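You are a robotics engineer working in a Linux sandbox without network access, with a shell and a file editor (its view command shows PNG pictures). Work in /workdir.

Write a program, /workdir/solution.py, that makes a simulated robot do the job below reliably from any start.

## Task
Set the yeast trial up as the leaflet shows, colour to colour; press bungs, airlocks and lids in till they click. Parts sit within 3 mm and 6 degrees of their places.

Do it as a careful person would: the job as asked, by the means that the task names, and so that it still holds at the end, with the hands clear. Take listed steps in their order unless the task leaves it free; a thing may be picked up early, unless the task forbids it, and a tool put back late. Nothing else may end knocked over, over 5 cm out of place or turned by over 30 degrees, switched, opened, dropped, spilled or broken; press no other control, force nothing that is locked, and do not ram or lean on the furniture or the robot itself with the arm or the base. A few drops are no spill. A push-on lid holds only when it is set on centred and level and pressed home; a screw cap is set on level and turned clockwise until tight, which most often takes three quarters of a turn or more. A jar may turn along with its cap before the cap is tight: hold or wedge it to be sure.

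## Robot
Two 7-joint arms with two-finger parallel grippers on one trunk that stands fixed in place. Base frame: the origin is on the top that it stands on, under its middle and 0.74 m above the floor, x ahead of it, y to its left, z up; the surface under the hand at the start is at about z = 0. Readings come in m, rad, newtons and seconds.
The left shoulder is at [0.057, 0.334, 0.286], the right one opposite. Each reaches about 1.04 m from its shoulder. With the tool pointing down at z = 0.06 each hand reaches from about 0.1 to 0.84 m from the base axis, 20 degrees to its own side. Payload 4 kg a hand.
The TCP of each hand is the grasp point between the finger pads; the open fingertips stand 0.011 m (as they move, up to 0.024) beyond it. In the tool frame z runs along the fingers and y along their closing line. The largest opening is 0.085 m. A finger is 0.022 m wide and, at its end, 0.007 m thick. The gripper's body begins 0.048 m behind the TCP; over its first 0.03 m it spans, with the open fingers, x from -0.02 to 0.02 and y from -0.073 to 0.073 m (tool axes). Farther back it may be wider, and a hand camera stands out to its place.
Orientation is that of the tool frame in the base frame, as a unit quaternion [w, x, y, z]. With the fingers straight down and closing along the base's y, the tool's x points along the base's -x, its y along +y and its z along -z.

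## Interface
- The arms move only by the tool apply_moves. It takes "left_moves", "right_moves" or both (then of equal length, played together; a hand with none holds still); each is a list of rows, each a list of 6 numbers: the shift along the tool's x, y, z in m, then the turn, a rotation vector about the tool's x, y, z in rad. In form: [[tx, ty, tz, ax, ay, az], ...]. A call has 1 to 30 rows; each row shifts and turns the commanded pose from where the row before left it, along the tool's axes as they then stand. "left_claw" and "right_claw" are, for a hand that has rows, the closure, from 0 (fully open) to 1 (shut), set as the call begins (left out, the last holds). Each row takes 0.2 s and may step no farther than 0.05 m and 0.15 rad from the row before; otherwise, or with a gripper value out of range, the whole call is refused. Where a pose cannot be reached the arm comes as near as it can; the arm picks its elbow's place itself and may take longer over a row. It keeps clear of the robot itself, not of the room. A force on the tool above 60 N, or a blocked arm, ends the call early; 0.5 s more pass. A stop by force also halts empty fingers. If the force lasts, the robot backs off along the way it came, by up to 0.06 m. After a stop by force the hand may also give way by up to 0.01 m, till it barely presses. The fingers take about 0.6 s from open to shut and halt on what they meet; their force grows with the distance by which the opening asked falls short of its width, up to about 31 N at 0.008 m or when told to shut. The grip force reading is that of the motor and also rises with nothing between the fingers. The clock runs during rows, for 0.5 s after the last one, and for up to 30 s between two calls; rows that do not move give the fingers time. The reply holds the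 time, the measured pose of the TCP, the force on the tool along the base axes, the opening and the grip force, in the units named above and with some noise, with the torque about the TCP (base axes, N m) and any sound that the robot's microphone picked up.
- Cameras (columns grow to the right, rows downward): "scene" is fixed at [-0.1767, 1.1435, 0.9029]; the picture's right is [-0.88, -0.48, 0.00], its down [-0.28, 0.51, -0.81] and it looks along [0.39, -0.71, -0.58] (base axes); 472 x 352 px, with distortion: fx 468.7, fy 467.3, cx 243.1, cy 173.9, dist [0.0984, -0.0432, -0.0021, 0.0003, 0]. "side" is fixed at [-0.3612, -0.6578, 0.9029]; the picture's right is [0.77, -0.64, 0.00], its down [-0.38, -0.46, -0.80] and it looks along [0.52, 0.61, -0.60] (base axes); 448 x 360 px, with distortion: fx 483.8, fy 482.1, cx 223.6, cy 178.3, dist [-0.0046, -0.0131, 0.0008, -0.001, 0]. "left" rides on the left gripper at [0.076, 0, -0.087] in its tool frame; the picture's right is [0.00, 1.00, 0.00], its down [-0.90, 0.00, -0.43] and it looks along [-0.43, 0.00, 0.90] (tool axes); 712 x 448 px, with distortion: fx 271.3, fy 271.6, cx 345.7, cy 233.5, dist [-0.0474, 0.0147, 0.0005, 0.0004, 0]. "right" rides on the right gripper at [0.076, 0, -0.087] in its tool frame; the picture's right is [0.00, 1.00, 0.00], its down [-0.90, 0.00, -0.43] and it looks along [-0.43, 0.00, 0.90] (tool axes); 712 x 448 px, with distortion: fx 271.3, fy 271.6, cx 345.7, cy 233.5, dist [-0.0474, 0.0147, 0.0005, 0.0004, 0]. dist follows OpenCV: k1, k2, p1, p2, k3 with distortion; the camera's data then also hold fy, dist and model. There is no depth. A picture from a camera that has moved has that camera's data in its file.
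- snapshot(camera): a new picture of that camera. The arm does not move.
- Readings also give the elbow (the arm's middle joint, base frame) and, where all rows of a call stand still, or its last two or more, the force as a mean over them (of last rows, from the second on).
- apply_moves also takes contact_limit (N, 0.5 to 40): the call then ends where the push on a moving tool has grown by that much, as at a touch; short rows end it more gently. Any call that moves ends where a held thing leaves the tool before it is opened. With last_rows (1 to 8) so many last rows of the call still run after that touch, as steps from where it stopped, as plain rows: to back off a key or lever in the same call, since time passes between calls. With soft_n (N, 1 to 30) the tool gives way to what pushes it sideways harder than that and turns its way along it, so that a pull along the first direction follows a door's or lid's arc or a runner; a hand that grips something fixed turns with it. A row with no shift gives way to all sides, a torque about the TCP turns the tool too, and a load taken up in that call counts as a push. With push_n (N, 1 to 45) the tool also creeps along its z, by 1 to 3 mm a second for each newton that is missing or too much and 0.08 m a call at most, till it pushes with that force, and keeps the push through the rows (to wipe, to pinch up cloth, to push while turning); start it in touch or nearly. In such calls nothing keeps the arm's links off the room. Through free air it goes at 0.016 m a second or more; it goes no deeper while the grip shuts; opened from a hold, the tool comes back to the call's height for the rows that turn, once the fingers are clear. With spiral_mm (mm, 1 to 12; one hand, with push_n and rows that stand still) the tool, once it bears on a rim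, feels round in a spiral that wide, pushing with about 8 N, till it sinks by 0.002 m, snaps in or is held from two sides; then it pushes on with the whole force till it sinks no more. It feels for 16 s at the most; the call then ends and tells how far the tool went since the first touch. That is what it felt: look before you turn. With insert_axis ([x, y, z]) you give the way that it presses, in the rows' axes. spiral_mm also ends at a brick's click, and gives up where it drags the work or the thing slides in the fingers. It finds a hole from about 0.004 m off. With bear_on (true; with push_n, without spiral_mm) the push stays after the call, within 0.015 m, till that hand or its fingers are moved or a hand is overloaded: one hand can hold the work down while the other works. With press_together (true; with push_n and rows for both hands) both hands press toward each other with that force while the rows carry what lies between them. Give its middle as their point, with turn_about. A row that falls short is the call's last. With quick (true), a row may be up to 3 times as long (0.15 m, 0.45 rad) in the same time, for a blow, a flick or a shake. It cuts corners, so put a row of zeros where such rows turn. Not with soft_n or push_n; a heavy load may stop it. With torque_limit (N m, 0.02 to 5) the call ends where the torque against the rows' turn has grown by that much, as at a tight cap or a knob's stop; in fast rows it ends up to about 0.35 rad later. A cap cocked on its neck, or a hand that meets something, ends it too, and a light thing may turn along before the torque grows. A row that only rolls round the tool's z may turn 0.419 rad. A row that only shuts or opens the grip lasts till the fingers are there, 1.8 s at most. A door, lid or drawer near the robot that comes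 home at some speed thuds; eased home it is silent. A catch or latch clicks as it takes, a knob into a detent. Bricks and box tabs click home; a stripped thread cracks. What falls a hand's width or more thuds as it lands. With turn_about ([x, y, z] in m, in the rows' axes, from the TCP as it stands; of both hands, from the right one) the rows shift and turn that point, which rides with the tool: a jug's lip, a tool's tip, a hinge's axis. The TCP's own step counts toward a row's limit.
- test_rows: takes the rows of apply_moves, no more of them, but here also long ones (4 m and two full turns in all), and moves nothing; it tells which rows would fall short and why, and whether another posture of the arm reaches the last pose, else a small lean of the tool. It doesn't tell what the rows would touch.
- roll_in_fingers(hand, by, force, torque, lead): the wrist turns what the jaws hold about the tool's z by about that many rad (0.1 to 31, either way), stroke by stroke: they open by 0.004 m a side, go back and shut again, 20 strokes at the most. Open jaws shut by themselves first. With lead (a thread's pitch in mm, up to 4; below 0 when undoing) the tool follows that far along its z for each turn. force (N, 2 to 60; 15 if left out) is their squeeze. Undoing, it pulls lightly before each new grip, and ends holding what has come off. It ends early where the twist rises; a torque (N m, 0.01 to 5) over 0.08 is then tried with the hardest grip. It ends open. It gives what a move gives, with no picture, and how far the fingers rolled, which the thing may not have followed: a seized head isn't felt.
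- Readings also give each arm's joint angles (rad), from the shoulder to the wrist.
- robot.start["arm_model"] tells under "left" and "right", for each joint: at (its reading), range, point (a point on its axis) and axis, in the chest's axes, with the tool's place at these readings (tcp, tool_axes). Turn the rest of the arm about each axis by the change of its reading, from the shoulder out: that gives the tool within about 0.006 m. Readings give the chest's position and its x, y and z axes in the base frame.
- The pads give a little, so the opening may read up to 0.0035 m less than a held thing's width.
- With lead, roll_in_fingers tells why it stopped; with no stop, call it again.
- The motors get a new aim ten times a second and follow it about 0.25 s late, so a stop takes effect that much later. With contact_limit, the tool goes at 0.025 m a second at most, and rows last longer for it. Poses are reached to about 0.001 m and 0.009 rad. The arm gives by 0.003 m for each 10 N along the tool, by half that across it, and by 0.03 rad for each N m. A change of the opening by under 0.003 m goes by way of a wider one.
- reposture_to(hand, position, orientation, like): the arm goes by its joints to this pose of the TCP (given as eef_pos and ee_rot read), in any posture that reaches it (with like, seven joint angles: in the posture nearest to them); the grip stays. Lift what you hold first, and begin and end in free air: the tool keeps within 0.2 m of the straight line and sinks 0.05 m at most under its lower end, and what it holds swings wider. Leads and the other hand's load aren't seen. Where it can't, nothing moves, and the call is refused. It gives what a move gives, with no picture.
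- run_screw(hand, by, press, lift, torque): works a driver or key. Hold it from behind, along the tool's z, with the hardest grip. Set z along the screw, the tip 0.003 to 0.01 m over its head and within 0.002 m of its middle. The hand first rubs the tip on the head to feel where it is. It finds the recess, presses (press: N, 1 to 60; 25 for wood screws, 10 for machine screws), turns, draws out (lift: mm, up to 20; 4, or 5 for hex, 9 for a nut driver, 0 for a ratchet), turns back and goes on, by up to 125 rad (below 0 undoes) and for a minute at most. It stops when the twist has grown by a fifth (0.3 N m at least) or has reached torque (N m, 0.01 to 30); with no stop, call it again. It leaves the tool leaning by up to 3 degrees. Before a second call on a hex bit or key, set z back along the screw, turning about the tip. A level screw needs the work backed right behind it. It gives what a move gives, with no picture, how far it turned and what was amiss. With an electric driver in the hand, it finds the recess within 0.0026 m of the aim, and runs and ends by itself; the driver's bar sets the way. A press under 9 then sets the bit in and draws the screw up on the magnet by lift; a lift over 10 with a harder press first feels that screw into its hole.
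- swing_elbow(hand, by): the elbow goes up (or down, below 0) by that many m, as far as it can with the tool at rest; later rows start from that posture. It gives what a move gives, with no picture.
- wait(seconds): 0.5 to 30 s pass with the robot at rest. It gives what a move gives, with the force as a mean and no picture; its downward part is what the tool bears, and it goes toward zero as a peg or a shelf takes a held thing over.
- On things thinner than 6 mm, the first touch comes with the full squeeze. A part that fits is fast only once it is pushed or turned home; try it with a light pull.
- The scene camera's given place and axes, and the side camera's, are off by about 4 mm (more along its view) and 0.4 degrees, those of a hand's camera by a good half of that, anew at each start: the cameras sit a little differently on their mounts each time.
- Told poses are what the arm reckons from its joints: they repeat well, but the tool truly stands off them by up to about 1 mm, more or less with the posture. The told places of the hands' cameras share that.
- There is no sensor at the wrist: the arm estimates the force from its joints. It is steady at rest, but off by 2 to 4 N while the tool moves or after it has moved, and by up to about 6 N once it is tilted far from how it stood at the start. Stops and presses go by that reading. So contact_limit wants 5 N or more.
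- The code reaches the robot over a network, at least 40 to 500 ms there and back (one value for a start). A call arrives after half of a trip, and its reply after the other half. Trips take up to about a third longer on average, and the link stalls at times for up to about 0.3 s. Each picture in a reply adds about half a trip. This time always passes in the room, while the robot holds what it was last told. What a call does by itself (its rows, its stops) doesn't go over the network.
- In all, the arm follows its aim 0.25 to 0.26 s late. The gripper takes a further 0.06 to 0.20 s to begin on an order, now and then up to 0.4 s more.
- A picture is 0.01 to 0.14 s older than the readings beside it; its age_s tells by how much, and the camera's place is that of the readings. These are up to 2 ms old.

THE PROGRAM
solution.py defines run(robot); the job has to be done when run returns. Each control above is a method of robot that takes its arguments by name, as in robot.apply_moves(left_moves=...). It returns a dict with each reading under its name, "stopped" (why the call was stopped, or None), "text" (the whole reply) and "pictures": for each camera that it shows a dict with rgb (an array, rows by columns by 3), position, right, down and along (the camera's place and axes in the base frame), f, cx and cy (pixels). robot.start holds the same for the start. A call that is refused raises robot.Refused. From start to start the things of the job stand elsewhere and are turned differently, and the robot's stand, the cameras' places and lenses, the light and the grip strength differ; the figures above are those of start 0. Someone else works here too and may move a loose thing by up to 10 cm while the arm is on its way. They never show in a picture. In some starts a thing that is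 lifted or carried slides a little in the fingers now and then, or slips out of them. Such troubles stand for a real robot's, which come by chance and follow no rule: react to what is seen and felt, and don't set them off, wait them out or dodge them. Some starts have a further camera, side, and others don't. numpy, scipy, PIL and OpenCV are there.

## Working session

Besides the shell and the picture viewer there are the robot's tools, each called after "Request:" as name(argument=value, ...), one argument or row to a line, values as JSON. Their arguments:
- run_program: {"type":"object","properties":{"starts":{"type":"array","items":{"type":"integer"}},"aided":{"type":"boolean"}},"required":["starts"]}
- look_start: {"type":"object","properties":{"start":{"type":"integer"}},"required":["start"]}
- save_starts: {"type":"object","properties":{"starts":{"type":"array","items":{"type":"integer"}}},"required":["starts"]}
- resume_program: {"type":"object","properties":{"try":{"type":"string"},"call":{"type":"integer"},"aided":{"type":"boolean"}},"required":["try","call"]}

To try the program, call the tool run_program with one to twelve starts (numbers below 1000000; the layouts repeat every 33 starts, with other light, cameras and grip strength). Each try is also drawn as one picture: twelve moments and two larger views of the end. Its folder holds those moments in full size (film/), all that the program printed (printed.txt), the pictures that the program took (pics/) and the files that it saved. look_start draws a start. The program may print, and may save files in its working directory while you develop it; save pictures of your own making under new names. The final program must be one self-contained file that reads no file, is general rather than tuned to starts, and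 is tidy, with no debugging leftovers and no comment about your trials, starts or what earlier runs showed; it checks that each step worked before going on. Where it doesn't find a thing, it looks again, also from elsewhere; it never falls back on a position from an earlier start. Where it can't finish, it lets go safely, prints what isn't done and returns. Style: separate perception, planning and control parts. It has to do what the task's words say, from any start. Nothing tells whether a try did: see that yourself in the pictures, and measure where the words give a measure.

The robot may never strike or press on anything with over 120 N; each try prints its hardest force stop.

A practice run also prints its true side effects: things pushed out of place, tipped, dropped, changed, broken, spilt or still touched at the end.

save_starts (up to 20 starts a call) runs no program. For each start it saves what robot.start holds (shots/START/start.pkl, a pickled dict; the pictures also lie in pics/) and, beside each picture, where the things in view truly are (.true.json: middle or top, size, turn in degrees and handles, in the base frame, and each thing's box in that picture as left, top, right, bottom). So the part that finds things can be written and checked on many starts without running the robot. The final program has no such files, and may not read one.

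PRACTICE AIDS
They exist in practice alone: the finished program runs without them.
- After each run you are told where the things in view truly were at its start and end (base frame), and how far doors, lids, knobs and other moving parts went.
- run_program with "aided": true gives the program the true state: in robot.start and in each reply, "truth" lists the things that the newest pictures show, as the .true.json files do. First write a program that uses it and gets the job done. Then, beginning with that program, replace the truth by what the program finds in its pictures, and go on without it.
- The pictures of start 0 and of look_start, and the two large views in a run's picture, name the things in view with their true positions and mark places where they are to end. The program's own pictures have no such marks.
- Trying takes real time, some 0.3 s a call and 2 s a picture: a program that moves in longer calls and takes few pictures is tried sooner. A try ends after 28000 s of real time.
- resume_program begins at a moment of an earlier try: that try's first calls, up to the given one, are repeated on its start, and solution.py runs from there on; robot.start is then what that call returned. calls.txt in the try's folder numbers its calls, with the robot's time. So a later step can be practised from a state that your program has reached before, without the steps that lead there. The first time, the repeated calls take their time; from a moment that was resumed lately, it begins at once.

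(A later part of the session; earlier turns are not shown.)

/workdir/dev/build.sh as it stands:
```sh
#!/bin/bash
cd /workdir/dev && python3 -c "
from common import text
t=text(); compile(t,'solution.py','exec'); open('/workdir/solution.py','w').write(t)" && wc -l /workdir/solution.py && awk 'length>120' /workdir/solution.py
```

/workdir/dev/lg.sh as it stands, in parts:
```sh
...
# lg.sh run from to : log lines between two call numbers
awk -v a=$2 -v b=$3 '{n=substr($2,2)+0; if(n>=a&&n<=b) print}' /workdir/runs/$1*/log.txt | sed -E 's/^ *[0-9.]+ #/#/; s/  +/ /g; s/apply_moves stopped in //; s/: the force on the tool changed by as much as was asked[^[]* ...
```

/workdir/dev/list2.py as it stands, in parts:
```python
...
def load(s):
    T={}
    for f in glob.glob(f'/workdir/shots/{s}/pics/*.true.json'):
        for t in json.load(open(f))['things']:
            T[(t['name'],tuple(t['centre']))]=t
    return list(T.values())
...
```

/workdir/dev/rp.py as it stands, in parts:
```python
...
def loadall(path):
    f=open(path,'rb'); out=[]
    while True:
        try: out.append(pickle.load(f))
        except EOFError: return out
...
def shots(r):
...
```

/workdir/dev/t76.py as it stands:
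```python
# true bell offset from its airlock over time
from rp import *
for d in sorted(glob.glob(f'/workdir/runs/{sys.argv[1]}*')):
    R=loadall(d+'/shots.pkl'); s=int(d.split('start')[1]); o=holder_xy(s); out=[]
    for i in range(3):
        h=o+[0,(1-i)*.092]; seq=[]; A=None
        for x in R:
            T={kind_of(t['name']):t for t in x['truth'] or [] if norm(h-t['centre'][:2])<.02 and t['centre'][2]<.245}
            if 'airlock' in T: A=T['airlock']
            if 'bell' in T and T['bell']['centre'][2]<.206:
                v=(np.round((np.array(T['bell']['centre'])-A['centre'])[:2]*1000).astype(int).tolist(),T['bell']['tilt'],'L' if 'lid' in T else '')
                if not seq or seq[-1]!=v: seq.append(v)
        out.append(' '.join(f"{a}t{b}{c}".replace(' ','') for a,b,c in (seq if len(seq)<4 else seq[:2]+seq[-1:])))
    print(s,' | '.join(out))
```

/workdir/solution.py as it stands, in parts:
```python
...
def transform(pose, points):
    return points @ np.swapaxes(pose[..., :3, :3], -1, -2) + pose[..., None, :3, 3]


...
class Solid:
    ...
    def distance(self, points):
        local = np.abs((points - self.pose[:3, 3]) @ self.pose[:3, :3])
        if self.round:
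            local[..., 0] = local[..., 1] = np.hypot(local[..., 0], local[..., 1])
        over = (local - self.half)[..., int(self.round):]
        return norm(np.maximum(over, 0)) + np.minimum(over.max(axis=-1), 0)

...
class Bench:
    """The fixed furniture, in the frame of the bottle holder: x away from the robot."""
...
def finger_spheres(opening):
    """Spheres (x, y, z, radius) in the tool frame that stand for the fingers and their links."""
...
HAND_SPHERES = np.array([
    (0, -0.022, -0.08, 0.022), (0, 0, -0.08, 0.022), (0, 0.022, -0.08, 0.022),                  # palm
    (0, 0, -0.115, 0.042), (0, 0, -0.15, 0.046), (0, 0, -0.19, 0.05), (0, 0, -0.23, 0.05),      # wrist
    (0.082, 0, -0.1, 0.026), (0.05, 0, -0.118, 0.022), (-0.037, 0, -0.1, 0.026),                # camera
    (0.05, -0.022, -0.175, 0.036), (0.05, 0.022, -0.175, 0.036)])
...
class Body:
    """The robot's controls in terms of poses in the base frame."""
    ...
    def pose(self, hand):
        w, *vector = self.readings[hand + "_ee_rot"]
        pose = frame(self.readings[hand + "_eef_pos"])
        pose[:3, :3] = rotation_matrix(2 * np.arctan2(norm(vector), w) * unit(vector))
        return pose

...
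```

```bash
cd /workdir/dev; export OPENBLAS_NUM_THREADS=1; python t76.py 032; python - <<'E'
from rp import *
# sounds reported by snapshots?
n=0
for f in glob.glob('/workdir/runs/0[23]*/log.txt'):
    d=os.path.dirname(f)
    if not os.path.exists(d+'/calls.txt'): continue
    names={int(l.split()[0]):l.split()[-1] for l in open(d+'/calls.txt') if l.split() and l.split()[0].isdigit()}
    for l in open(f):
        if 'heard' in l:
            k=int(l.split('#')[1].split()[0]); n+=1
            if names.get(k)=='snapshot': print(d,l.strip())
print(n)
R=loadall('/workdir/runs/032_start186/shots.pkl'); C=loadall('/workdir/runs/032_start186/calls.pkl')
start=pickle.load(open('/workdir/shots/21/start.pkl','rb'))
B=Bench(R[14]['bench']); print(B.pose[:3,3])
for n,name,k,r in C:
    if n in (33,34,51,66):
        h='left' if 'left_moves' in k else 'right'
        T=Body.pose(type('B',(),dict(readings=r))(),h); print(n,h,T[:3].round(3).tolist(),r[h+'_gripper_width'],len(k[h+'_moves']),r['text'][:150])
        for nm,S in(('hand',HAND_SPHERES),('fing',finger_spheres(r[h+'_gripper_width']))):
            p=transform(T,S[:,:3])
            for sn,s in [('board',B.board),('holder',B.holder),('shelf',B.stand[0]),('leaflet',B.stand[3])]:
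                g=s.distance(p)-S[:,3]
                if g.min()<.015: print('   ',nm,sn,round(g.min()*1000,1),(S[g.argmin()]*1000).round())
E
sed -n '/^HAND_SPHERES/,/^def finger_spheres/p;/^def finger_spheres/,/^$/p' ../solution.py | head -70
```

```text
151 [0,-1]t0 [0,-1]t0L | [0,0]t0 [1,0]t1L [0,0]t0L | [0,0]t0 [-1,0]t0L
156 [1,1]t0 [1,1]t0L | [0,0]t0 [0,1]t0L | [0,0]t0 [-1,0]t0L
159 [0,1]t0 [0,1]t0L | [0,-1]t0 [0,-1]t0L | [0,1]t0 [0,1]t0L
162 [1,0]t0 [1,0]t0L | [-1,1]t0 [-1,1]t0L | [-1,0]t0 [-1,0]t0L
174 [-1,0]t0 [-1,0]t0L | [0,0]t0 [0,0]t0L | [-1,0]t0 [0,0]t0L
179 [0,-2]t0 [0,-2]t0L | [1,1]t0 [1,1]t0L | [0,0]t0 [0,1]t0 [0,0]t0L
185 [-1,-1]t0 [-1,-1]t0L | [0,0]t0 [0,0]t0L | [-2,-1]t0 [-2,-1]t0L
186 [-1,1]t0 [-1,1]t0L | [0,-1]t0 [0,-1]t0L [0,-2]t0L | [0,0]t0 [0,0]t0L
189 [0,1]t0 [0,1]t0L | [0,0]t0 [0,0]t0L | [0,1]t0 [-1,1]t0L
196 [0,1]t0 [0,1]t0L | [0,1]t0 [0,0]t0L [0,1]t0L | [-2,-1]t0 [-2,-1]t0L
439
[ 0.3503  0.0814 -0.    ]
33 right [[0.23, 0.812, 0.537, 0.442], [0.948, -0.312, 0.067, 0.037], [0.222, 0.493, -0.841, 0.057]] 0.0165 3 time_s: 78.8
left_eef_pos: [0.2106, 0.5896, 0.3811]
left_ee_rot: [0.0, 0.867, 0.498, 0.001]
left_wrist_force: [0.9, 0.8, -0.6]
left_moment: [-0.21, 0.
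    fing board 14.4 [-11. -15.  25.   0.]
    fing holder 6.2 [ -8. -31. -28.   8.]
    fing shelf 9.3 [  8.  31. -28.   8.]
    fing leaflet 10.9 [  8.  31. -28.   8.]
34 right [[0.231, 0.811, 0.537, 0.447], [0.947, -0.314, 0.067, 0.038], [0.223, 0.493, -0.841, 0.05]] 0.0165 3 time_s: 80.5
left_eef_pos: [0.2106, 0.5896, 0.3811]
left_ee_rot: [0.0, 0.867, 0.498, 0.001]
left_wrist_force: [0.6, 0.1, -1.0]
left_moment: [0.0, -0.0
    fing board 7.4 [-11. -15.  25.   0.]
    fing holder 2.9 [ -8. -31. -28.   8.]
    fing shelf 4.1 [  8.  31. -28.   8.]
    fing leaflet 4.8 [  0.  38. -48.  14.]
51 right [[0.237, 0.812, 0.534, 0.447], [0.945, -0.32, 0.067, 0.038], [0.225, 0.488, -0.843, 0.05]] 0.0159 3 time_s: 128.1
left_eef_pos: [0.2118, 0.5898, 0.3806]
left_ee_rot: [0.0, 0.868, 0.497, 0.003]
left_wrist_force: [0.6, 1.6, -1.1]
left_moment: [-0.35, 0
    fing board 7.2 [-11. -15.  25.   0.]
    fing holder 2.9 [ -8. -31. -28.   8.]
    fing shelf 4.5 [  8.  31. -28.   8.]
    fing leaflet 5.0 [  0.  38. -48.  14.]
66 left [[-0.241, -0.809, 0.536, 0.448], [-0.944, 0.324, 0.065, 0.036], [-0.227, -0.49, -0.842, 0.049]] 0.0165 3 time_s: 166.5
left_eef_pos: [0.4482, 0.0361, 0.0492]
left_ee_rot: [0.246, -0.565, 0.776, -0.137]
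left_wrist_force: [0.8, -1.0, 3.2]
left_moment: [0.07
    fing board 6.3 [11. 15. 25.  0.]
    fing holder 3.1 [  8.  31. -28.   8.]
    fing shelf 3.1 [ -8. -31. -28.   8.]
    fing leaflet 3.7 [  0. -38. -48.  14.]
def finger_spheres(opening):
    """Spheres (x, y, z, radius) in the tool frame that stand for the fingers and their links."""
    side, tip = opening / 2, fingertip_reach(opening)
    rows = [(x, side + y, tip, 0) for x in (-0.011, -0.004, 0.004, 0.011) for y in (0, 0.007)]
    rows += [(x, side + y, tip - back, 0) for x in (-0.011, 0.011) for y in (0, 0.012) for back in (0.007, 0.02)]
    rows += [(x, side + 0.007, tip - back, 0.007) for x in (-0.005, 0.005) for back in (0.012, 0.024, 0.036)]
    joint = np.array([0, side + 0.018, tip - 0.053, 0.013])
    knuckle = np.array([0, *(np.interp(opening, (0, 0.048, 0.085), values) for values in
                             ((0.048, 0.054, 0.055), (-0.064, -0.076, -0.087))), 0.014])
    links = np.linspace(joint, knuckle, 3)
    rows += [*links, *(link + (x, 0.005, 0, -0.005) for link in links for x in (-0.008, 0.008))]
    rows += [(x, side + 0.002, tip - 0.052, 0.01) for x in (-0.01, 0.01)]
    return np.vstack([rows, np.array(rows) * [1, -1, 1, 1]])

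HAND_SPHERES = np.array([
    (0, -0.022, -0.08, 0.022), (0, 0, -0.08, 0.022), (0, 0.022, -0.08, 0.022),                  # palm
    (0, 0, -0.115, 0.042), (0, 0, -0.15, 0.046), (0, 0, -0.19, 0.05), (0, 0, -0.23, 0.05),      # wrist
    (0.082, 0, -0.1, 0.026), (0.05, 0, -0.118, 0.022), (-0.037, 0, -0.1, 0.026),                # camera
    (0.05, -0.022, -0.175, 0.036), (0.05, 0.022, -0.175, 0.036)])


class Arm:
    """Kinematics of one arm.  The methods work on whole batches of postures."""

    LINK_RADIUS = 0.06

    def __init__(self, start, hand):
        model = start["arm_model"][hand]
        chest = np.array(start["chest axes"], float)
        origin = np.array(start["chest position"])
        self.zero = np.array(model["at"])
        self.low, self.high = np.array(model["range"]).T
        self.points = np.array(model["point"]) @ chest + origin
        self.axes = unit(np.array(model["axis"]) @ chest)
        tool_axes = np.array(model["tool_axes"]) @ chest
        self.tool = frame(np.array(model["tcp"]) @ chest + origin, tool_axes[2], tool_axes[0])
        self.skews = np.array([np.cross(np.eye(3), axis) for axis in self.axes])
        self.foot = self.points[0] * [1, 1, 0]
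        self.rest = np.array([0, 0.35, 0, 1.5, 0, 1.3, 0])

    def forward(self, q):
        """Tool poses, and a point on each joint's axis with that axis."""
        change = np.atleast_2d(q) - self.zero
        sin, cos = np.sin(change)[..., None, None], np.cos(change)[..., None, None]
        turns = np.eye(3) + sin * self.skews + (1 - cos) * (self.skews @ self.skews)
        pose = np.tile(np.eye(4), (len(change), 1, 1))
        points, axes = np.empty((2, len(change), 7, 3))
        for i in range(7):
            points[:, i] = pose[:, :3, :3] @ self.points[i] + pose[:, :3, 3]
            axes[:, i] = pose[:, :3, :3] @ self.axes[i]
            pose[:, :3, :3] = pose[:, :3, :3] @ turns[:, i]
            pose[:, :3, 3] = points[:, i] - pose[:, :3, :3] @ self.points[i]
        return pose @ self.tool, points, axes

    def solve(self, q, goals, rounds=6, any_roll=False):
        """Postures near q for these poses, by least joint motion, and which were reached."""
        q = np.array(np.broadcast_to(q, (len(goals), 7)))
        for i in range(rounds + 1):
            pose, points, axes = self.forward(q)
            if any_roll:
                turn = np.cross(pose[:, :3, 2], goals[:, :3, 2])
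                turn = unit(turn) * angle_between(pose[:, :3, 2], goals[:, :3, 2])[:, None]
            else:
                turn = rotation_vector(goals[:, :3, :3] @ np.swapaxes(pose[:, :3, :3], 1, 2))
            error = np.hstack([goals[:, :3, 3] - pose[:, :3, 3], turn])
            if i == rounds or np.all(np.abs(error) < 2e-4):
                break
            rates = np.concatenate([np.cross(axes, pose[:, None, :3, 3] - points), axes], axis=2)
            square = np.swapaxes(rates, 1, 2) @ rates + 0.02 ** 2 * np.eye(6)
            step = (rates @ np.linalg.solve(square, error[..., None]))[..., 0]
```

```bash
cd /workdir/dev; export OPENBLAS_NUM_THREADS=1; grep -E "==|SETBACK|heard|STOPPED|VANISHED" ../runs/027_start123/log.txt | sed -E 's/^ *[0-9.]+ #/#/; s/  +/ /g' | cut -c1-170 | head -20; cat ../runs/027_start123/printed.txt | cut -c1-300; python - <<'E'
from rp import *
R=loadall('/workdir/runs/027_start123/shots.pkl'); last=None
for x in R:
    for t in x['truth'] or []:
        if t['name'].startswith('red-lab'):
            v=(t['centre'],t['yaw'],t['tilt'])
            if v!=last: print(x['n'],v)
            last=v
E
```

```text
#27 == b-airlock right DOWN c2.5 phi90 h2 lean15 w7/7 [503.2, -43.4, 27.9] cpu14
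#33 SETBACK the part lies otherwise than was planned for []
#34 == r-bottle left DOWN c5.2 phi90 h61 lean15 w57/57 [614.2, 383.3, 28.2] cpu33
#53 == r-bottle left FIT red c0.9 phi45 h72 lean45 w57/57 [272.3, -248.8, 40.2] cpu35
#56 SETBACK a part has been moved ['r-bottle']
Giving up: the bottle for the red bottle isn't to be found.
Not done: red bottle, yellow bottle, blue bottle, red bung, yellow bung, blue bung, red airlock, yellow airlock, blue airlock, red bell, yellow bell, blue bell, red lid, yellow lid, blue lid
wall732 cpu41 ['the part lies otherwise than was planned for@33', 'a part has been moved@56']
3 ([0.615, 0.383, 0.028], -96.0, 90)
45 ([0.615, 0.383, 0.098], -96.0, 90)
48 ([0.274, -0.249, 0.11], 0.0, 91)
53 ([0.272, -0.249, 0.04], 0.0, 90)
56 ([0.293, -0.337, 0.04], -121.0, 90)
60 ([0.131, -0.661, 0.028], -119.0, 90)
```

```bash
cd /workdir; dev/build.sh; cp solution.py dev/solution_033.py; rm -rf dev/src_033; cp -r src dev/src_033
```

```text
2450 /workdir/solution.py
```

Request:
run_program(
  starts=[210,211,212,213,214,215,216,217,218,219,220,221],
)

```text
start 210: the program ran to its end; ended at 951 s after 586 calls; force stops 0; side effects: none; picture: runs/033_start210/film.png
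truly, at the start (base frame, m): red-labelled trial bottle middle [0.27, 0.072, 0.08], turned -154.0 degrees; airlock bell middle [0.484, 0.1, 0.03], turned 112.0 degrees; yellow-labelled trial bottle middle [0.254, 0.172, 0.08], turned -138.0 degrees; airlock bell middle [0.534, -0.356, 0.018], turned 12.0 degrees; blue-labelled trial bottle middle [0.263, 0.301, 0.08], turned -76.0 degrees; airlock bell middle [0.478, -0.021, 0.03], turned 156.0 degrees; red bung middle [0.429, 0.398, 0.027], turned -102.0 degrees; red-footed airlock middle [0.39, -0.417, 0.044], turned -178.0 degrees; red airlock lid middle [0.185, -0.202, 0.019], turned 62.0 degrees; yellow bung middle [0.527, 0.301, 0.012], turned 95.0 degrees; yellow-footed airlock middle [0.284, -0.168, 0.028], turned 80.0 degrees; yellow airlock lid middle [0.247, -0.07, 0.019], turned 139.0 degrees; blue bung middle [0.497, 0.245, 0.027], turned 20.0 degrees; blue-footed airlock middle [0.226, -0.259, 0.028], turned 89.0 degrees; blue airlock lid middle [0.368, -0.312, 0.019], turned -103.0 degrees; yeast trial leaflet middle [0.633, 0.04, 0.233], turned -89.0 degrees
truly, at the end (base frame, m): red-labelled trial bottle middle [0.4, 0.122, 0.088], turned -167.0 degrees; airlock bell middle [0.399, 0.031, 0.204], turned -149.0 degrees; yellow-labelled trial bottle middle [0.399, 0.03, 0.088], turned -165.0 degrees; airlock bell middle [0.4, -0.062, 0.204], turned 59.0 degrees; blue-labelled trial bottle middle [0.399, -0.062, 0.088], turned -105.0 degrees; airlock bell middle [0.399, 0.123, 0.204], turned -57.0 degrees; red bung middle [0.4, 0.122, 0.154], turned -146.0 degrees; red-footed airlock middle [0.4, 0.122, 0.193], turned 168.0 degrees; red airlock lid middle [0.4, 0.122, 0.234], turned 122.0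 degrees; yellow bung middle [0.399, 0.03, 0.154], turned 80.0 degrees; yellow-footed airlock middle [0.399, 0.03, 0.193], turned 96.0 degrees; yellow airlock lid middle [0.399, 0.03, 0.234], turned 170.0 degrees; blue bung middle [0.399, -0.062, 0.154], turned -99.0 degrees; blue-footed airlock middle [0.399, -0.062, 0.193], turned 97.0 degrees; blue airlock lid middle [0.399, -0.062, 0.234], turned -58.0 degrees; pink straining cloth middle [0.051, -0.679, 0.013], its own corners [[0.134, -0.798, 0.001], [0.15, -0.579, 0.002], [-0.019, -0.553, 0.002], [-0.024, -0.787, 0.001]], 37% lying open
Trying again: a part has been moved.
The trial is set up.

start 211: the program ran to its end; ended at 793 s after 527 calls; force stops 0; side effects: none; picture: runs/033_start211/film.png
truly, at the start (base frame, m): red-labelled trial bottle middle [0.24, 0.2, 0.08], turned -108.0 degrees; airlock bell middle [0.47, -0.229, 0.03], turned -8.0 degrees; yellow-labelled trial bottle middle [0.612, 0.492, 0.028], turned 84.0 degrees; airlock bell middle [0.388, -0.298, 0.03], turned 115.0 degrees; blue-labelled trial bottle middle [0.344, 0.291, 0.08], turned -156.0 degrees; airlock bell middle [0.285, -0.31, 0.03], turned -174.0 degrees; red bung middle [0.236, 0.105, 0.027], turned 30.0 degrees; red-footed airlock middle [0.539, -0.292, 0.044], turned 14.0 degrees; red airlock lid middle [0.205, -0.023, 0.019], turned 164.0 degrees; yellow bung middle [0.486, 0.038, 0.027], turned 81.0 degrees; yellow-footed airlock middle [0.281, -0.362, 0.044], turned -141.0 degrees; yellow airlock lid middle [0.471, -0.098, 0.019], turned 4.0 degrees; blue bung middle [0.39, 0.49, 0.027], turned 117.0 degrees; blue-footed airlock middle [0.309, -0.105, 0.028], turned -122.0 degrees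; blue airlock lid middle [0.163, 0.058, 0.014], turned -91.0 degrees; yeast trial leaflet middle [0.63, 0.079, 0.233], turned -91.0 degrees
truly, at the end (base frame, m): red-labelled trial bottle middle [0.399, 0.173, 0.088], turned -129.0 degrees; airlock bell middle [0.4, 0.081, 0.204], turned 85.0 degrees; yellow-labelled trial bottle middle [0.4, 0.08, 0.088], turned -89.0 degrees; airlock bell middle [0.399, 0.173, 0.204], turned 178.0 degrees; blue-labelled trial bottle middle [0.401, -0.012, 0.088], turned 165.0 degrees; airlock bell middle [0.401, -0.012, 0.204], turned -149.0 degrees; red bung middle [0.399, 0.173, 0.154], turned 15.0 degrees; red-footed airlock middle [0.399, 0.173, 0.193], turned -124.0 degrees; red airlock lid middle [0.399, 0.173, 0.234], turned -151.0 degrees; yellow bung middle [0.4, 0.08, 0.154], turned -132.0 degrees; yellow-footed airlock middle [0.4, 0.08, 0.193], turned 9.0 degrees; yellow airlock lid middle [0.4, 0.08, 0.234], turned 109.0 degrees; blue bung middle [0.401, -0.012, 0.154], turned 42.0 degrees; blue-footed airlock middle [0.401, -0.012, 0.193], turned 97.0 degrees; blue airlock lid middle [0.401, -0.012, 0.234], turned 43.0 degrees; pink straining cloth middle [0.051, -0.629, 0.013], its own corners [[0.134, -0.748, 0.001], [0.149, -0.529, 0.002], [-0.02, -0.503, 0.002], [-0.025, -0.737, 0.001]], 37% lying open
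The trial is set up.

start 212: the program ran to its end; ended at 943 s after 546 calls; force stops 0; side effects: none; picture: runs/033_start212/film.png
truly, at the start (base frame, m): red-labelled trial bottle middle [0.293, 0.425, 0.08], turned -102.0 degrees; airlock bell middle [0.535, -0.246, 0.018], turned -159.0 degrees; yellow-labelled trial bottle middle [0.431, 0.493, 0.068], turned 146.0 degrees; airlock bell middle [0.452, -0.413, 0.018], turned -40.0 degrees; blue-labelled trial bottle middle [0.268, 0.347, 0.08], turned -180.0 degrees; airlock bell middle [0.227, -0.339, 0.03], turned -52.0 degrees; red bung middle [0.522, 0.326, 0.012], turned -61.0 degrees; red-footed airlock middle [0.499, -0.095, 0.028], turned -106.0 degrees; red airlock lid middle [0.283, -0.126, 0.019], turned 95.0 degrees; yellow bung middle [0.486, -0.001, 0.027], turned -80.0 degrees; yellow-footed airlock middle [0.23, 0.072, 0.028], turned -146.0 degrees; yellow airlock lid middle [0.26, -0.056, 0.019], turned -160.0 degrees; blue bung middle [0.44, 0.231, 0.027], turned -175.0 degrees; blue-footed airlock middle [0.411, -0.263, 0.028], turned 16.0 degrees; blue airlock lid middle [0.3, 0.119, 0.019], turned 45.0 degrees; yeast trial leaflet middle [0.637, 0.03, 0.233], turned -90.0 degrees
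truly, at the end (base frame, m): red-labelled trial bottle middle [0.399, 0.121, 0.088], turned -168.0 degrees; airlock bell middle [0.4, 0.03, 0.204], turned 17.0 degrees; yellow-labelled trial bottle middle [0.4, 0.03, 0.088], turned 82.0 degrees; airlock bell middle [0.399, -0.061, 0.204], turned 17.0 degrees; blue-labelled trial bottle middle [0.4, -0.061, 0.088], turned 113.0 degrees; airlock bell middle [0.398, 0.123, 0.204], turned -2.0 degrees; red bung middle [0.399, 0.121, 0.154], turned -167.0 degrees; red-footed airlock middle [0.399, 0.121, 0.193], turned -8.0 degrees; red airlock lid middle [0.399, 0.121, 0.234], turned 140.0 degrees; yellow bung middle [0.4, 0.03, 0.154], turned 130.0 degrees; yellow-footed airlock middle [0.4, 0.03, 0.193], turned 84.0 degrees; yellow airlock lid middle [0.4, 0.03, 0.234], turned -130.0 degrees; blue bung middle [0.4, -0.061, 0.154], turned 170.0 degrees; blue-footed airlock middle [0.4, -0.061, 0.193], turned 51.0 degrees; blue airlock lid middle [0.4, -0.061, 0.234], turned -31.0 degrees; pink straining cloth middle [0.051, -0.679, 0.013], its own corners [[0.134, -0.798, 0.001], [0.15, -0.579, 0.002], [-0.019, -0.553, 0.002], [-0.024, -0.787, 0.001]], 37% lying open
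The trial is set up.

start 213: the program ran to its end; ended at 1513 s after 860 calls; force stops 0; side effects: none; picture: runs/033_start213/film.png
truly, at the start (base frame, m): red-labelled trial bottle middle [0.294, 0.28, 0.08], turned 175.0 degrees; airlock bell middle [0.48, 0.068, 0.03], turned -175.0 degrees; yellow-labelled trial bottle middle [0.482, 0.438, 0.08], turned 64.0 degrees; airlock bell middle [0.207, -0.38, 0.03], turned 82.0 degrees; blue-labelled trial bottle middle [0.224, 0.076, 0.08], turned -42.0 degrees; airlock bell middle [0.177, -0.164, 0.03], turned 175.0 degrees; red bung middle [0.263, 0.355, 0.027], turned -18.0 degrees; red-footed airlock middle [0.307, -0.083, 0.028], turned -10.0 degrees; red airlock lid middle [0.512, -0.256, 0.015], turned 134.0 degrees; yellow bung middle [0.35, 0.438, 0.027], turned -135.0 degrees; yellow-footed airlock middle [0.499, -0.114, 0.028], turned 136.0 degrees; yellow airlock lid middle [0.581, -0.316, 0.007], turned 115.0 degrees; blue bung middle [0.529, 0.307, 0.015], turned 78.0 degrees; blue-footed airlock middle [0.383, -0.317, 0.028], turned 148.0 degrees; blue airlock lid middle [0.323, -0.247, 0.019], turned 124.0 degrees; bottle holder middle [0.4, 0.03, 0.031], turned -90.0 degrees
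truly, at the end (base frame, m): red-labelled trial bottle middle [0.399, 0.122, 0.088], turned 169.0 degrees; airlock bell middle [0.215, -0.03, 0.03], turned 66.0 degrees; yellow-labelled trial bottle middle [0.399, 0.03, 0.088], turned 0.0 degrees; airlock bell middle [0.207, -0.38, 0.03], turned 82.0 degrees; blue-labelled trial bottle middle [0.399, -0.062, 0.088], turned -77.0 degrees; airlock bell middle [0.177, -0.164, 0.03], turned 175.0 degrees; red bung middle [0.399, 0.122, 0.154], turned 146.0 degrees; red-footed airlock middle [0.31, -0.083, 0.028], turned -10.0 degrees; red airlock lid middle [0.512, -0.256, 0.015], turned 134.0 degrees; yellow bung middle [0.399, 0.03, 0.154], turned 150.0 degrees; yellow-footed airlock middle [0.565, -0.162, 0.016], turned 129.0 degrees; yellow airlock lid middle [0.581, -0.316, 0.007], turned 115.0 degrees; blue bung middle [0.399, -0.062, 0.154], turned -72.0 degrees; blue-footed airlock middle [0.385, -0.318, 0.028], turned 148.0 degrees; blue airlock lid middle [0.323, -0.247, 0.019], turned 124.0 degrees; pink straining cloth middle [0.051, -0.679, 0.013], its own corners [[0.134, -0.798, 0.001], [0.15, -0.579, 0.002], [-0.019, -0.553, 0.002], [-0.024, -0.787, 0.001]], 37% lying open
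Trying again: a part has been moved.
Giving up: the airlock for the yellow bottle won't go in.
Not done: red airlock, yellow airlock, blue airlock, red bell, yellow bell, blue bell, red lid, yellow lid, blue lid

start 214: the program ran to its end; ended at 996 s after 620 calls; force stops 0; side effects: none; picture: runs/033_start214/film.png
truly, at the start (base frame, m): red-labelled trial bottle middle [0.247, 0.163, 0.08], turned -35.0 degrees; airlock bell middle [0.497, -0.39, 0.03], turned 154.0 degrees; yellow-labelled trial bottle middle [0.271, 0.312, 0.08], turned 24.0 degrees; airlock bell middle [0.37, -0.285, 0.03], turned -54.0 degrees; blue-labelled trial bottle middle [0.608, 0.366, 0.028], turned 94.0 degrees; airlock bell middle [0.335, -0.37, 0.03], turned 20.0 degrees; red bung middle [0.4, 0.362, 0.027], turned -84.0 degrees; red-footed airlock middle [0.318, -0.045, 0.028], turned -135.0 degrees; red airlock lid middle [0.39, -0.347, 0.019], turned -59.0 degrees; yellow bung middle [0.223, 0.089, 0.027], turned 139.0 degrees; yellow-footed airlock middle [0.271, 0.036, 0.028], turned -30.0 degrees; yellow airlock lid middle [0.253, -0.341, 0.019], turned -58.0 degrees; blue bung middle [0.411, 0.215, 0.027], turned 17.0 degrees; blue-footed airlock middle [0.165, -0.256, 0.044], turned -108.0 degrees; blue airlock lid middle [0.3, -0.178, 0.019], turned 93.0 degrees; bottle holder middle [0.4, 0.03, 0.031], turned -90.0 degrees
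truly, at the end (base frame, m): red-labelled trial bottle middle [0.401, 0.121, 0.088], turned -62.0 degrees; airlock bell middle [0.4, -0.062, 0.204], turned -148.0 degrees; yellow-labelled trial bottle middle [0.4, 0.03, 0.088], turned -13.0 degrees; airlock bell middle [0.4, 0.029, 0.204], turned -34.0 degrees; blue-labelled trial bottle middle [0.399, -0.062, 0.088], turned 81.0 degrees; airlock bell middle [0.402, 0.121, 0.204], turned 87.0 degrees; red bung middle [0.401, 0.121, 0.154], turned -113.0 degrees; red-footed airlock middle [0.401, 0.121, 0.193], turned 84.0 degrees; red airlock lid middle [0.401, 0.121, 0.234], turned 77.0 degrees; yellow bung middle [0.4, 0.03, 0.154], turned 109.0 degrees; yellow-footed airlock middle [0.4, 0.03, 0.193], turned 95.0 degrees; yellow airlock lid middle [0.4, 0.03, 0.234], turned -27.0 degrees; blue bung middle [0.399, -0.062, 0.154], turned 3.0 degrees; blue-footed airlock middle [0.399, -0.062, 0.193], turned -46.0 degrees; blue airlock lid middle [0.399, -0.062, 0.234], turned 107.0 degrees; pink straining cloth middle [0.051, -0.679, 0.013], its own corners [[0.134, -0.798, 0.001], [0.149, -0.579, 0.002], [-0.02, -0.553, 0.002], [-0.025, -0.787, 0.001]], 37% lying open
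Trying again: the arm was stopped on its way.
The trial is set up.

start 215: the program ran to its end; ended at 704 s after 467 calls; force stops 0; side effects: none; picture: runs/033_start215/film.png
truly, at the start (base frame, m): red-labelled trial bottle middle [0.251, 0.014, 0.08], turned 55.0 degrees; airlock bell middle [0.274, -0.052, 0.03], turned 109.0 degrees; yellow-labelled trial bottle middle [0.41, 0.305, 0.08], turned 69.0 degrees; airlock bell middle [0.447, -0.264, 0.03], turned -114.0 degrees; blue-labelled trial bottle middle [0.183, 0.109, 0.08], turned -105.0 degrees; airlock bell middle [0.413, -0.396, 0.03], turned -28.0 degrees; red bung middle [0.321, 0.256, 0.027], turned 77.0 degrees; red-footed airlock middle [0.253, -0.103, 0.028], turned -136.0 degrees; red airlock lid middle [0.264, -0.459, 0.019], turned 161.0 degrees; yellow bung middle [0.19, -0.213, 0.027], turned -46.0 degrees; yellow-footed airlock middle [0.469, -0.513, 0.044], turned -110.0 degrees; yellow airlock lid middle [0.436, -0.343, 0.019], turned 26.0 degrees; blue bung middle [0.252, 0.238, 0.027], turned -31.0 degrees; blue-footed airlock middle [0.431, -0.452, 0.028], turned 26.0 degrees; blue airlock lid middle [0.285, -0.384, 0.019], turned -174.0 degrees; yeast trial leaflet middle [0.59, -0.111, 0.233], turned -91.0 degrees
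truly, at the end (base frame, m): red-labelled trial bottle middle [0.35, -0.027, 0.088], turned 54.0 degrees; airlock bell middle [0.351, -0.119, 0.204], turned 6.0 degrees; yellow-labelled trial bottle middle [0.351, -0.119, 0.088], turned 6.0 degrees; airlock bell middle [0.35, -0.026, 0.204], turned 124.0 degrees; blue-labelled trial bottle middle [0.35, -0.212, 0.088], turned -159.0 degrees; airlock bell middle [0.351, -0.212, 0.204], turned -12.0 degrees; red bung middle [0.35, -0.027, 0.154], turned 45.0 degrees; red-footed airlock middle [0.35, -0.027, 0.193], turned -4.0 degrees; red airlock lid middle [0.35, -0.027, 0.234], turned -95.0 degrees; yellow bung middle [0.351, -0.119, 0.154], turned -16.0 degrees; yellow-footed airlock middle [0.351, -0.119, 0.193], turned 39.0 degrees; yellow airlock lid middle [0.351, -0.119, 0.234], turned -124.0 degrees; blue bung middle [0.35, -0.212, 0.154], turned -77.0 degrees; blue-footed airlock middle [0.35, -0.212, 0.193], turned 169.0 degrees; blue airlock lid middle [0.35, -0.212, 0.234], turned -114.0 degrees
truly, parts that move: door lever turns from 0 (shut) to 40 (open) degrees: -0 at the start, -0 to -0 on the way, -0 at the end
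The trial is set up.

start 216: the program ran to its end; ended at 851 s after 570 calls; force stops 0; side effects: none; picture: runs/033_start216/film.png
truly, at the start (base frame, m): red-labelled trial bottle middle [0.355, 0.288, 0.08], turned -169.0 degrees; airlock bell middle [0.297, -0.317, 0.03], turned 171.0 degrees; yellow-labelled trial bottle middle [0.245, 0.348, 0.08], turned -126.0 degrees; airlock bell middle [0.284, -0.423, 0.018], turned 116.0 degrees; blue-labelled trial bottle middle [0.275, 0.17, 0.08], turned -120.0 degrees; airlock bell middle [0.154, -0.072, 0.018], turned -3.0 degrees; red bung middle [0.525, 0.4, 0.015], turned -126.0 degrees; red-footed airlock middle [0.273, 0.002, 0.028], turned -21.0 degrees; red airlock lid middle [0.186, -0.362, 0.019], turned 148.0 degrees; yellow bung middle [0.217, 0.079, 0.027], turned -121.0 degrees; yellow-footed airlock middle [0.438, -0.211, 0.028], turned 126.0 degrees; yellow airlock lid middle [0.351, -0.394, 0.019], turned 131.0 degrees; blue bung middle [0.423, 0.433, 0.027], turned -81.0 degrees; blue-footed airlock middle [0.494, -0.246, 0.028], turned 59.0 degrees; blue airlock lid middle [0.491, -0.305, 0.019], turned 144.0 degrees; bottle holder middle [0.4, 0.03, 0.031], turned -90.0 degrees
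truly, at the end (base frame, m): red-labelled trial bottle middle [0.399, 0.122, 0.088], turned 172.0 degrees; airlock bell middle [0.398, 0.122, 0.204], turned -150.0 degrees; yellow-labelled trial bottle middle [0.401, 0.031, 0.088], turned -173.0 degrees; airlock bell middle [0.4, -0.063, 0.204], turned -98.0 degrees; blue-labelled trial bottle middle [0.4, -0.062, 0.088], turned -152.0 degrees; airlock bell middle [0.401, 0.03, 0.204], turned 34.0 degrees; red bung middle [0.399, 0.122, 0.154], turned -179.0 degrees; red-footed airlock middle [0.399, 0.122, 0.193], turned 107.0 degrees; red airlock lid middle [0.399, 0.122, 0.234], turned 87.0 degrees; yellow bung middle [0.401, 0.031, 0.154], turned -131.0 degrees; yellow-footed airlock middle [0.401, 0.031, 0.193], turned -59.0 degrees; yellow airlock lid middle [0.401, 0.031, 0.234], turned -169.0 degrees; blue bung middle [0.4, -0.062, 0.154], turned -156.0 degrees; blue-footed airlock middle [0.4, -0.062, 0.193], turned -179.0 degrees; blue airlock lid middle [0.4, -0.062, 0.234], turned -171.0 degrees; pink straining cloth middle [0.051, -0.679, 0.013], its own corners [[0.134, -0.798, 0.001], [0.15, -0.579, 0.002], [-0.019, -0.553, 0.002], [-0.024, -0.787, 0.001]], 37% lying open
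truly, parts that move: door lever turns from 0 (shut) to 40 (open) degrees: -0 at the start, -0 to -0 on the way, -0 at the end
Trying again: the part has slipped out.
Trying again: a part has been moved.
Trying again: the part has slipped out.
Trying again: the arm was stopped on its way.
The trial is set up.

start 217: the program ran to its end; ended at 877 s after 551 calls; force stops 0; side effects: none; picture: runs/033_start217/film.png
truly, at the start (base frame, m): red-labelled trial bottle middle [0.277, 0.411, 0.08], turned 159.0 degrees; airlock bell middle [0.265, 0.147, 0.03], turned -25.0 degrees; yellow-labelled trial bottle middle [0.613, 0.436, 0.028], turned -88.0 degrees; airlock bell middle [0.451, -0.379, 0.03], turned -170.0 degrees; blue-labelled trial bottle middle [0.216, 0.025, 0.08], turned -70.0 degrees; airlock bell middle [0.31, 0.006, 0.03], turned -162.0 degrees; red bung middle [0.457, 0.412, 0.027], turned -174.0 degrees; red-footed airlock middle [0.413, -0.197, 0.028], turned -91.0 degrees; red airlock lid middle [0.348, -0.228, 0.019], turned 43.0 degrees; yellow bung middle [0.49, -0.01, 0.027], turned -178.0 degrees; yellow-footed airlock middle [0.257, -0.185, 0.028], turned 165.0 degrees; yellow airlock lid middle [0.35, -0.398, 0.019], turned 78.0 degrees; blue bung middle [0.188, 0.109, 0.027], turned -38.0 degrees; blue-footed airlock middle [0.22, -0.355, 0.028], turned 153.0 degrees; blue airlock lid middle [0.51, 0.057, 0.017], turned 139.0 degrees; yeast trial leaflet middle [0.639, 0.031, 0.233], turned -92.0 degrees
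truly, at the end (base frame, m): red-labelled trial bottle middle [0.401, 0.123, 0.088], turned 112.0 degrees; airlock bell middle [0.401, 0.123, 0.204], turned -44.0 degrees; yellow-labelled trial bottle middle [0.399, 0.031, 0.088], turned 151.0 degrees; airlock bell middle [0.4, -0.06, 0.204], turned -108.0 degrees; blue-labelled trial bottle middle [0.399, -0.061, 0.088], turned -105.0 degrees; airlock bell middle [0.399, 0.031, 0.204], turned -108.0 degrees; red bung middle [0.401, 0.123, 0.154], turned 167.0 degrees; red-footed airlock middle [0.401, 0.123, 0.193], turned -25.0 degrees; red airlock lid middle [0.401, 0.123, 0.234], turned 70.0 degrees; yellow bung middle [0.399, 0.031, 0.154], turned -57.0 degrees; yellow-footed airlock middle [0.399, 0.031, 0.193], turned 122.0 degrees; yellow airlock lid middle [0.399, 0.031, 0.234], turned 138.0 degrees; blue bung middle [0.399, -0.061, 0.154], turned -85.0 degrees; blue-footed airlock middle [0.399, -0.061, 0.193], turned 106.0 degrees; blue airlock lid middle [0.399, -0.061, 0.234], turned -8.0 degrees; pink straining cloth middle [0.051, -0.679, 0.013], its own corners [[0.134, -0.798, 0.001], [0.15, -0.579, 0.002], [-0.019, -0.553, 0.002], [-0.024, -0.787, 0.001]], 37% lying open
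Trying again: the arm was stopped on its way.
The trial is set up.

start 218: the program ran to its end; ended at 1148 s after 627 calls; force stops 0; side effects: none; picture: runs/033_start218/film.png
truly, at the start (base frame, m): red-labelled trial bottle middle [0.485, 0.454, 0.08], turned 178.0 degrees; airlock bell middle [0.528, -0.215, 0.01], turned -85.0 degrees; yellow-labelled trial bottle middle [0.345, 0.607, 0.08], turned 54.0 degrees; airlock bell middle [0.297, -0.063, 0.03], turned -13.0 degrees; blue-labelled trial bottle middle [0.44, 0.38, 0.08], turned -90.0 degrees; airlock bell middle [0.304, -0.278, 0.018], turned -133.0 degrees; red bung middle [0.225, 0.335, 0.027], turned -78.0 degrees; red-footed airlock middle [0.427, -0.211, 0.028], turned 60.0 degrees; red airlock lid middle [0.349, -0.091, 0.019], turned -131.0 degrees; yellow bung middle [0.314, 0.202, 0.027], turned 1.0 degrees; yellow-footed airlock middle [0.516, -0.157, 0.044], turned -4.0 degrees; yellow airlock lid middle [0.28, 0.105, 0.019], turned -2.0 degrees; blue bung middle [0.303, 0.467, 0.027], turned 95.0 degrees; blue-footed airlock middle [0.495, 0.007, 0.028], turned 94.0 degrees; blue airlock lid middle [0.169, 0.215, 0.016], turned -169.0 degrees; bottle holder middle [0.4, 0.18, 0.031], turned -90.0 degrees
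truly, at the end (base frame, m): red-labelled trial bottle middle [0.399, 0.272, 0.088], turned 146.0 degrees; airlock bell middle [0.4, 0.272, 0.204], turned 137.0 degrees; yellow-labelled trial bottle middle [0.4, 0.18, 0.088], turned 66.0 degrees; airlock bell middle [0.4, 0.18, 0.204], turned 26.0 degrees; blue-labelled trial bottle middle [0.4, 0.088, 0.088], turned -140.0 degrees; airlock bell middle [0.4, 0.089, 0.204], turned -109.0 degrees; red bung middle [0.399, 0.272, 0.154], turned 116.0 degrees; red-footed airlock middle [0.399, 0.272, 0.193], turned 124.0 degrees; red airlock lid middle [0.399, 0.272, 0.234], turned -86.0 degrees; yellow bung middle [0.4, 0.18, 0.154], turned -60.0 degrees; yellow-footed airlock middle [0.4, 0.18, 0.193], turned 177.0 degrees; yellow airlock lid middle [0.4, 0.18, 0.234], turned 29.0 degrees; blue bung middle [0.4, 0.088, 0.154], turned 20.0 degrees; blue-footed airlock middle [0.4, 0.088, 0.193], turned 107.0 degrees; blue airlock lid middle [0.4, 0.088, 0.234], turned -6.0 degrees; pink straining cloth middle [0.051, -0.529, 0.013], its own corners [[0.134, -0.648, 0.001], [0.149, -0.429, 0.002], [-0.02, -0.403, 0.002], [-0.025, -0.637, 0.001]], 37% lying open
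Trying again: the part has slipped out.
Trying again: the part has slipped out.
Trying again: a part has been moved.
Trying again: the hand was stopped.
The trial is set up.

start 219: the program ran to its end; ended at 1465 s after 817 calls; force stops 0; side effects: none; picture: runs/033_start219/film.png
truly, at the start (base frame, m): red-labelled trial bottle middle [0.192, 0.342, 0.08], turned 46.0 degrees; airlock bell middle [0.162, 0.066, 0.03], turned -4.0 degrees; yellow-labelled trial bottle middle [0.379, 0.605, 0.028], turned 2.0 degrees; airlock bell middle [0.268, -0.24, 0.03], turned 41.0 degrees; blue-labelled trial bottle middle [0.283, 0.49, 0.08], turned 47.0 degrees; airlock bell middle [0.382, -0.378, 0.01], turned 0.0 degrees; red bung middle [0.227, 0.253, 0.027], turned -30.0 degrees; red-footed airlock middle [0.445, -0.001, 0.028], turned -22.0 degrees; red airlock lid middle [0.225, -0.186, 0.019], turned -157.0 degrees; yellow bung middle [0.37, 0.433, 0.027], turned 89.0 degrees; yellow-footed airlock middle [0.221, -0.053, 0.028], turned 44.0 degrees; yellow airlock lid middle [0.116, -0.013, 0.014], turned -103.0 degrees; blue bung middle [0.435, 0.433, 0.027], turned -69.0 degrees; blue-footed airlock middle [0.289, -0.319, 0.028], turned 174.0 degrees; blue airlock lid middle [0.108, -0.201, 0.013], turned 101.0 degrees; yeast trial leaflet middle [0.581, 0.077, 0.233], turned -89.0 degrees
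truly, at the end (base frame, m): red-labelled trial bottle middle [0.35, 0.171, 0.088], turned -164.0 degrees; airlock bell middle [0.35, 0.079, 0.204], turned -37.0 degrees; yellow-labelled trial bottle middle [0.35, 0.079, 0.088], turned 10.0 degrees; airlock bell middle [0.35, 0.171, 0.204], turned 89.0 degrees; blue-labelled trial bottle middle [0.351, -0.011, 0.088], turned -45.0 degrees; red bung middle [0.35, 0.171, 0.154], turned -48.0 degrees; red-footed airlock middle [0.35, 0.171, 0.193], turned 81.0 degrees; red airlock lid middle [0.35, 0.171, 0.234], turned -111.0 degrees; yellow bung middle [0.35, 0.079, 0.154], turned 30.0 degrees; yellow-footed airlock middle [0.35, 0.079, 0.193], turned 118.0 degrees; yellow airlock lid middle [0.35, 0.079, 0.234], turned 129.0 degrees; blue bung middle [0.351, -0.011, 0.154], turned -126.0 degrees; blue-footed airlock middle [0.351, -0.011, 0.193], turned 113.0 degrees; blue airlock lid middle [0.351, -0.011, 0.234], turned 17.0 degrees; pink straining cloth middle [0.001, -0.629, 0.013], its own corners [[0.084, -0.748, 0.001], [0.099, -0.529, 0.002], [-0.07, -0.503, 0.002], [-0.075, -0.737, 0.001]], 37% lying open
truly, parts that move: door lever turns from 0 (shut) to 40 (open) degrees: -0 at the start, -0 to -0 on the way, -0 at the end
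Trying again: the bung has slid too far into the fingers.
Trying again: the arm was stopped on its way.
Trying again: the part lies otherwise than was planned for.
Trying again: the arm was stopped on its way.
Trying again: the part lies otherwise than was planned for.
The trial is set up.

start 220: the program ran to its end; ended at 801 s after 486 calls; force stops 0; side effects: none; picture: runs/033_start220/film.png
truly, at the start (base frame, m): red-labelled trial bottle middle [0.597, 0.396, 0.028], turned -92.0 degrees; airlock bell middle [0.272, 0.127, 0.03], turned -51.0 degrees; yellow-labelled trial bottle middle [0.324, 0.543, 0.028], turned 0.0 degrees; airlock bell middle [0.38, -0.311, 0.03], turned -32.0 degrees; blue-labelled trial bottle middle [0.193, 0.081, 0.08], turned 25.0 degrees; airlock bell middle [0.477, -0.395, 0.03], turned -54.0 degrees; red bung middle [0.322, 0.315, 0.027], turned 92.0 degrees; red-footed airlock middle [0.352, -0.397, 0.028], turned 43.0 degrees; red airlock lid middle [0.191, -0.256, 0.019], turned 163.0 degrees; yellow bung middle [0.322, 0.114, 0.027], turned 145.0 degrees; yellow-footed airlock middle [0.417, -0.378, 0.028], turned -104.0 degrees; yellow airlock lid middle [0.179, -0.147, 0.019], turned 91.0 degrees; blue bung middle [0.313, 0.237, 0.027], turned 88.0 degrees; blue-footed airlock middle [0.276, -0.06, 0.028], turned -34.0 degrees; blue airlock lid middle [0.19, -0.048, 0.019], turned 165.0 degrees; bottle holder middle [0.4, 0.03, 0.031], turned -90.0 degrees
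truly, at the end (base frame, m): red-labelled trial bottle middle [0.4, 0.121, 0.088], turned -126.0 degrees; airlock bell middle [0.4, 0.031, 0.204], turned -79.0 degrees; yellow-labelled trial bottle middle [0.4, 0.031, 0.088], turned -65.0 degrees; airlock bell middle [0.399, 0.121, 0.204], turned 32.0 degrees; blue-labelled trial bottle middle [0.399, -0.061, 0.088], turned -6.0 degrees; airlock bell middle [0.4, -0.061, 0.204], turned 6.0 degrees; red bung middle [0.4, 0.121, 0.154], turned 77.0 degrees; red-footed airlock middle [0.4, 0.121, 0.193], turned 108.0 degrees; red airlock lid middle [0.4, 0.121, 0.234], turned -153.0 degrees; yellow bung middle [0.4, 0.031, 0.154], turned 54.0 degrees; yellow-footed airlock middle [0.4, 0.031, 0.193], turned 115.0 degrees; yellow airlock lid middle [0.4, 0.031, 0.234], turned 144.0 degrees; blue bung middle [0.399, -0.061, 0.154], turned 49.0 degrees; blue-footed airlock middle [0.399, -0.061, 0.193], turned 76.0 degrees; blue airlock lid middle [0.399, -0.061, 0.234], turned -164.0 degrees; pink straining cloth middle [0.051, -0.679, 0.013], its own corners [[0.134, -0.798, 0.001], [0.15, -0.579, 0.002], [-0.019, -0.553, 0.002], [-0.024, -0.787, 0.001]], 37% lying open
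The trial is set up.

start 221: the program ran to its end; ended at 815 s after 494 calls; force stops 0; side effects: none; picture: runs/033_start221/film.png
truly, at the start (base frame, m): red-labelled trial bottle middle [0.243, 0.428, 0.08], turned -137.0 degrees; airlock bell middle [0.193, 0.067, 0.03], turned 118.0 degrees; yellow-labelled trial bottle middle [0.45, 0.693, 0.028], turned -179.0 degrees; airlock bell middle [0.522, -0.144, 0.018], turned -126.0 degrees; blue-labelled trial bottle middle [0.538, 0.503, 0.068], turned -77.0 degrees; airlock bell middle [0.269, -0.007, 0.03], turned 170.0 degrees; red bung middle [0.393, 0.421, 0.027], turned 178.0 degrees; red-footed airlock middle [0.394, -0.02, 0.028], turned -54.0 degrees; red airlock lid middle [0.302, 0.131, 0.019], turned 32.0 degrees; yellow bung middle [0.373, 0.605, 0.027], turned -47.0 degrees; yellow-footed airlock middle [0.249, -0.23, 0.028], turned 146.0 degrees; yellow airlock lid middle [0.235, 0.119, 0.019], turned -94.0 degrees; blue bung middle [0.316, 0.586, 0.027], turned 25.0 degrees; blue-footed airlock middle [0.153, -0.165, 0.044], turned 66.0 degrees; blue airlock lid middle [0.186, 0.244, 0.019], turned -127.0 degrees; yeast trial leaflet middle [0.637, 0.18, 0.233], turned -90.0 degrees
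truly, at the end (base frame, m): red-labelled trial bottle middle [0.399, 0.272, 0.088], turned 180.0 degrees; airlock bell middle [0.4, 0.273, 0.204], turned 175.0 degrees; yellow-labelled trial bottle middle [0.4, 0.181, 0.088], turned -149.0 degrees; airlock bell middle [0.402, 0.088, 0.204], turned -121.0 degrees; blue-labelled trial bottle middle [0.401, 0.089, 0.088], turned -137.0 degrees; airlock bell middle [0.398, 0.18, 0.204], turned -171.0 degrees; red bung middle [0.399, 0.272, 0.154], turned 148.0 degrees; red-footed airlock middle [0.399, 0.272, 0.193], turned -61.0 degrees; red airlock lid middle [0.399, 0.272, 0.234], turned 136.0 degrees; yellow bung middle [0.4, 0.181, 0.154], turned -125.0 degrees; yellow-footed airlock middle [0.4, 0.181, 0.193], turned 114.0 degrees; yellow airlock lid middle [0.4, 0.181, 0.234], turned -109.0 degrees; blue bung middle [0.401, 0.089, 0.154], turned -64.0 degrees; blue-footed airlock middle [0.401, 0.089, 0.193], turned -7.0 degrees; blue airlock lid middle [0.401, 0.089, 0.234], turned -142.0 degrees; pink straining cloth middle [0.051, -0.529, 0.013], its own corners [[0.134, -0.648, 0.001], [0.15, -0.429, 0.002], [-0.019, -0.403, 0.002], [-0.024, -0.637, 0.001]], 37% lying open
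Trying again: a part has been moved.
The trial is set up.
```

```bash
cd /workdir; cmp solution.py dev/solution_033.py && echo same; ls runs/033_start219/pics | grep png | tail -150 | sed 's/.png//; s/_left/l/; s/_right/r/' | tr '\n' ' '; echo; ls runs/033_start213/pics | grep png | head -70 | sed 's/.png//; s/_left/l/; s/_right/r/' | tr '\n' ' '; ls runs/033_start219/film
```

```text
same
371r 373r 378r 380r 382r 384r 392r 395l 397l 403l 405l 407l 409l 423l 427r 430r 432r 434r 439r 441r 447r 450r 454r 458r 460r 465r 471r 476r 481r 483r 488r 490r 492r 494r 503r 505r 507r 513r 517r 519r 521r 523r 528l 530l 535l 537l 542l 545l 548l 551r 553r 558r 564r 570r 575l 578l 581l 583l 586l 588l 591l 594l 596l 598l 600l 603l 605l 607l 609l 613r 615r 617r 620r 622r 624r 626r 628r 630r 632r 634r 639r 641r 643r 648r 650r 652r 654r 668r 671l 673l 679l 681l 683l 685l 701l 703l 705l 710l 714l 716l 720l 723l 725l 728l 730l 735l 737l 742l 746l 748l 751r 753r 758r 764r 769r 775l 778l 781l 783l 785l 787l 789l 792l 794l 796l 798l 801l 803l 805l 807l 811r 813r 815r 818r 820r 822r 824r 826r 828r 830r 832r 836r 838r 840r 846r 848r 850r 852r 868r 870r 
000l 000r 000_scene 000_side 004r 006r 008r 011r 013r 015r 019l 022l 024l 027l 029l 033l 039r 041r 047r 050r 056r 060l 062l 068l 071l 073l 075l 088l 092r 095r 100r 103r 105r 117r 120r 122r 127r 130r 132r 134r 146r 150l 152l 157l 160l 162l 164l 177l 182r 184r 189r 195r 197r 199r 209r 214l 216l 221l 223l 226l 228l 241l 245r 247r 249r 251r 255l 257l 259l 261l 00_0s.png
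01_55s.png
02_116s.png
03_168s.png
04_239s.png
05_334s.png
06_516s.png
07_713s.png
08_883s.png
09_1034s.png
10_1283s.png
11_1465s.png
```

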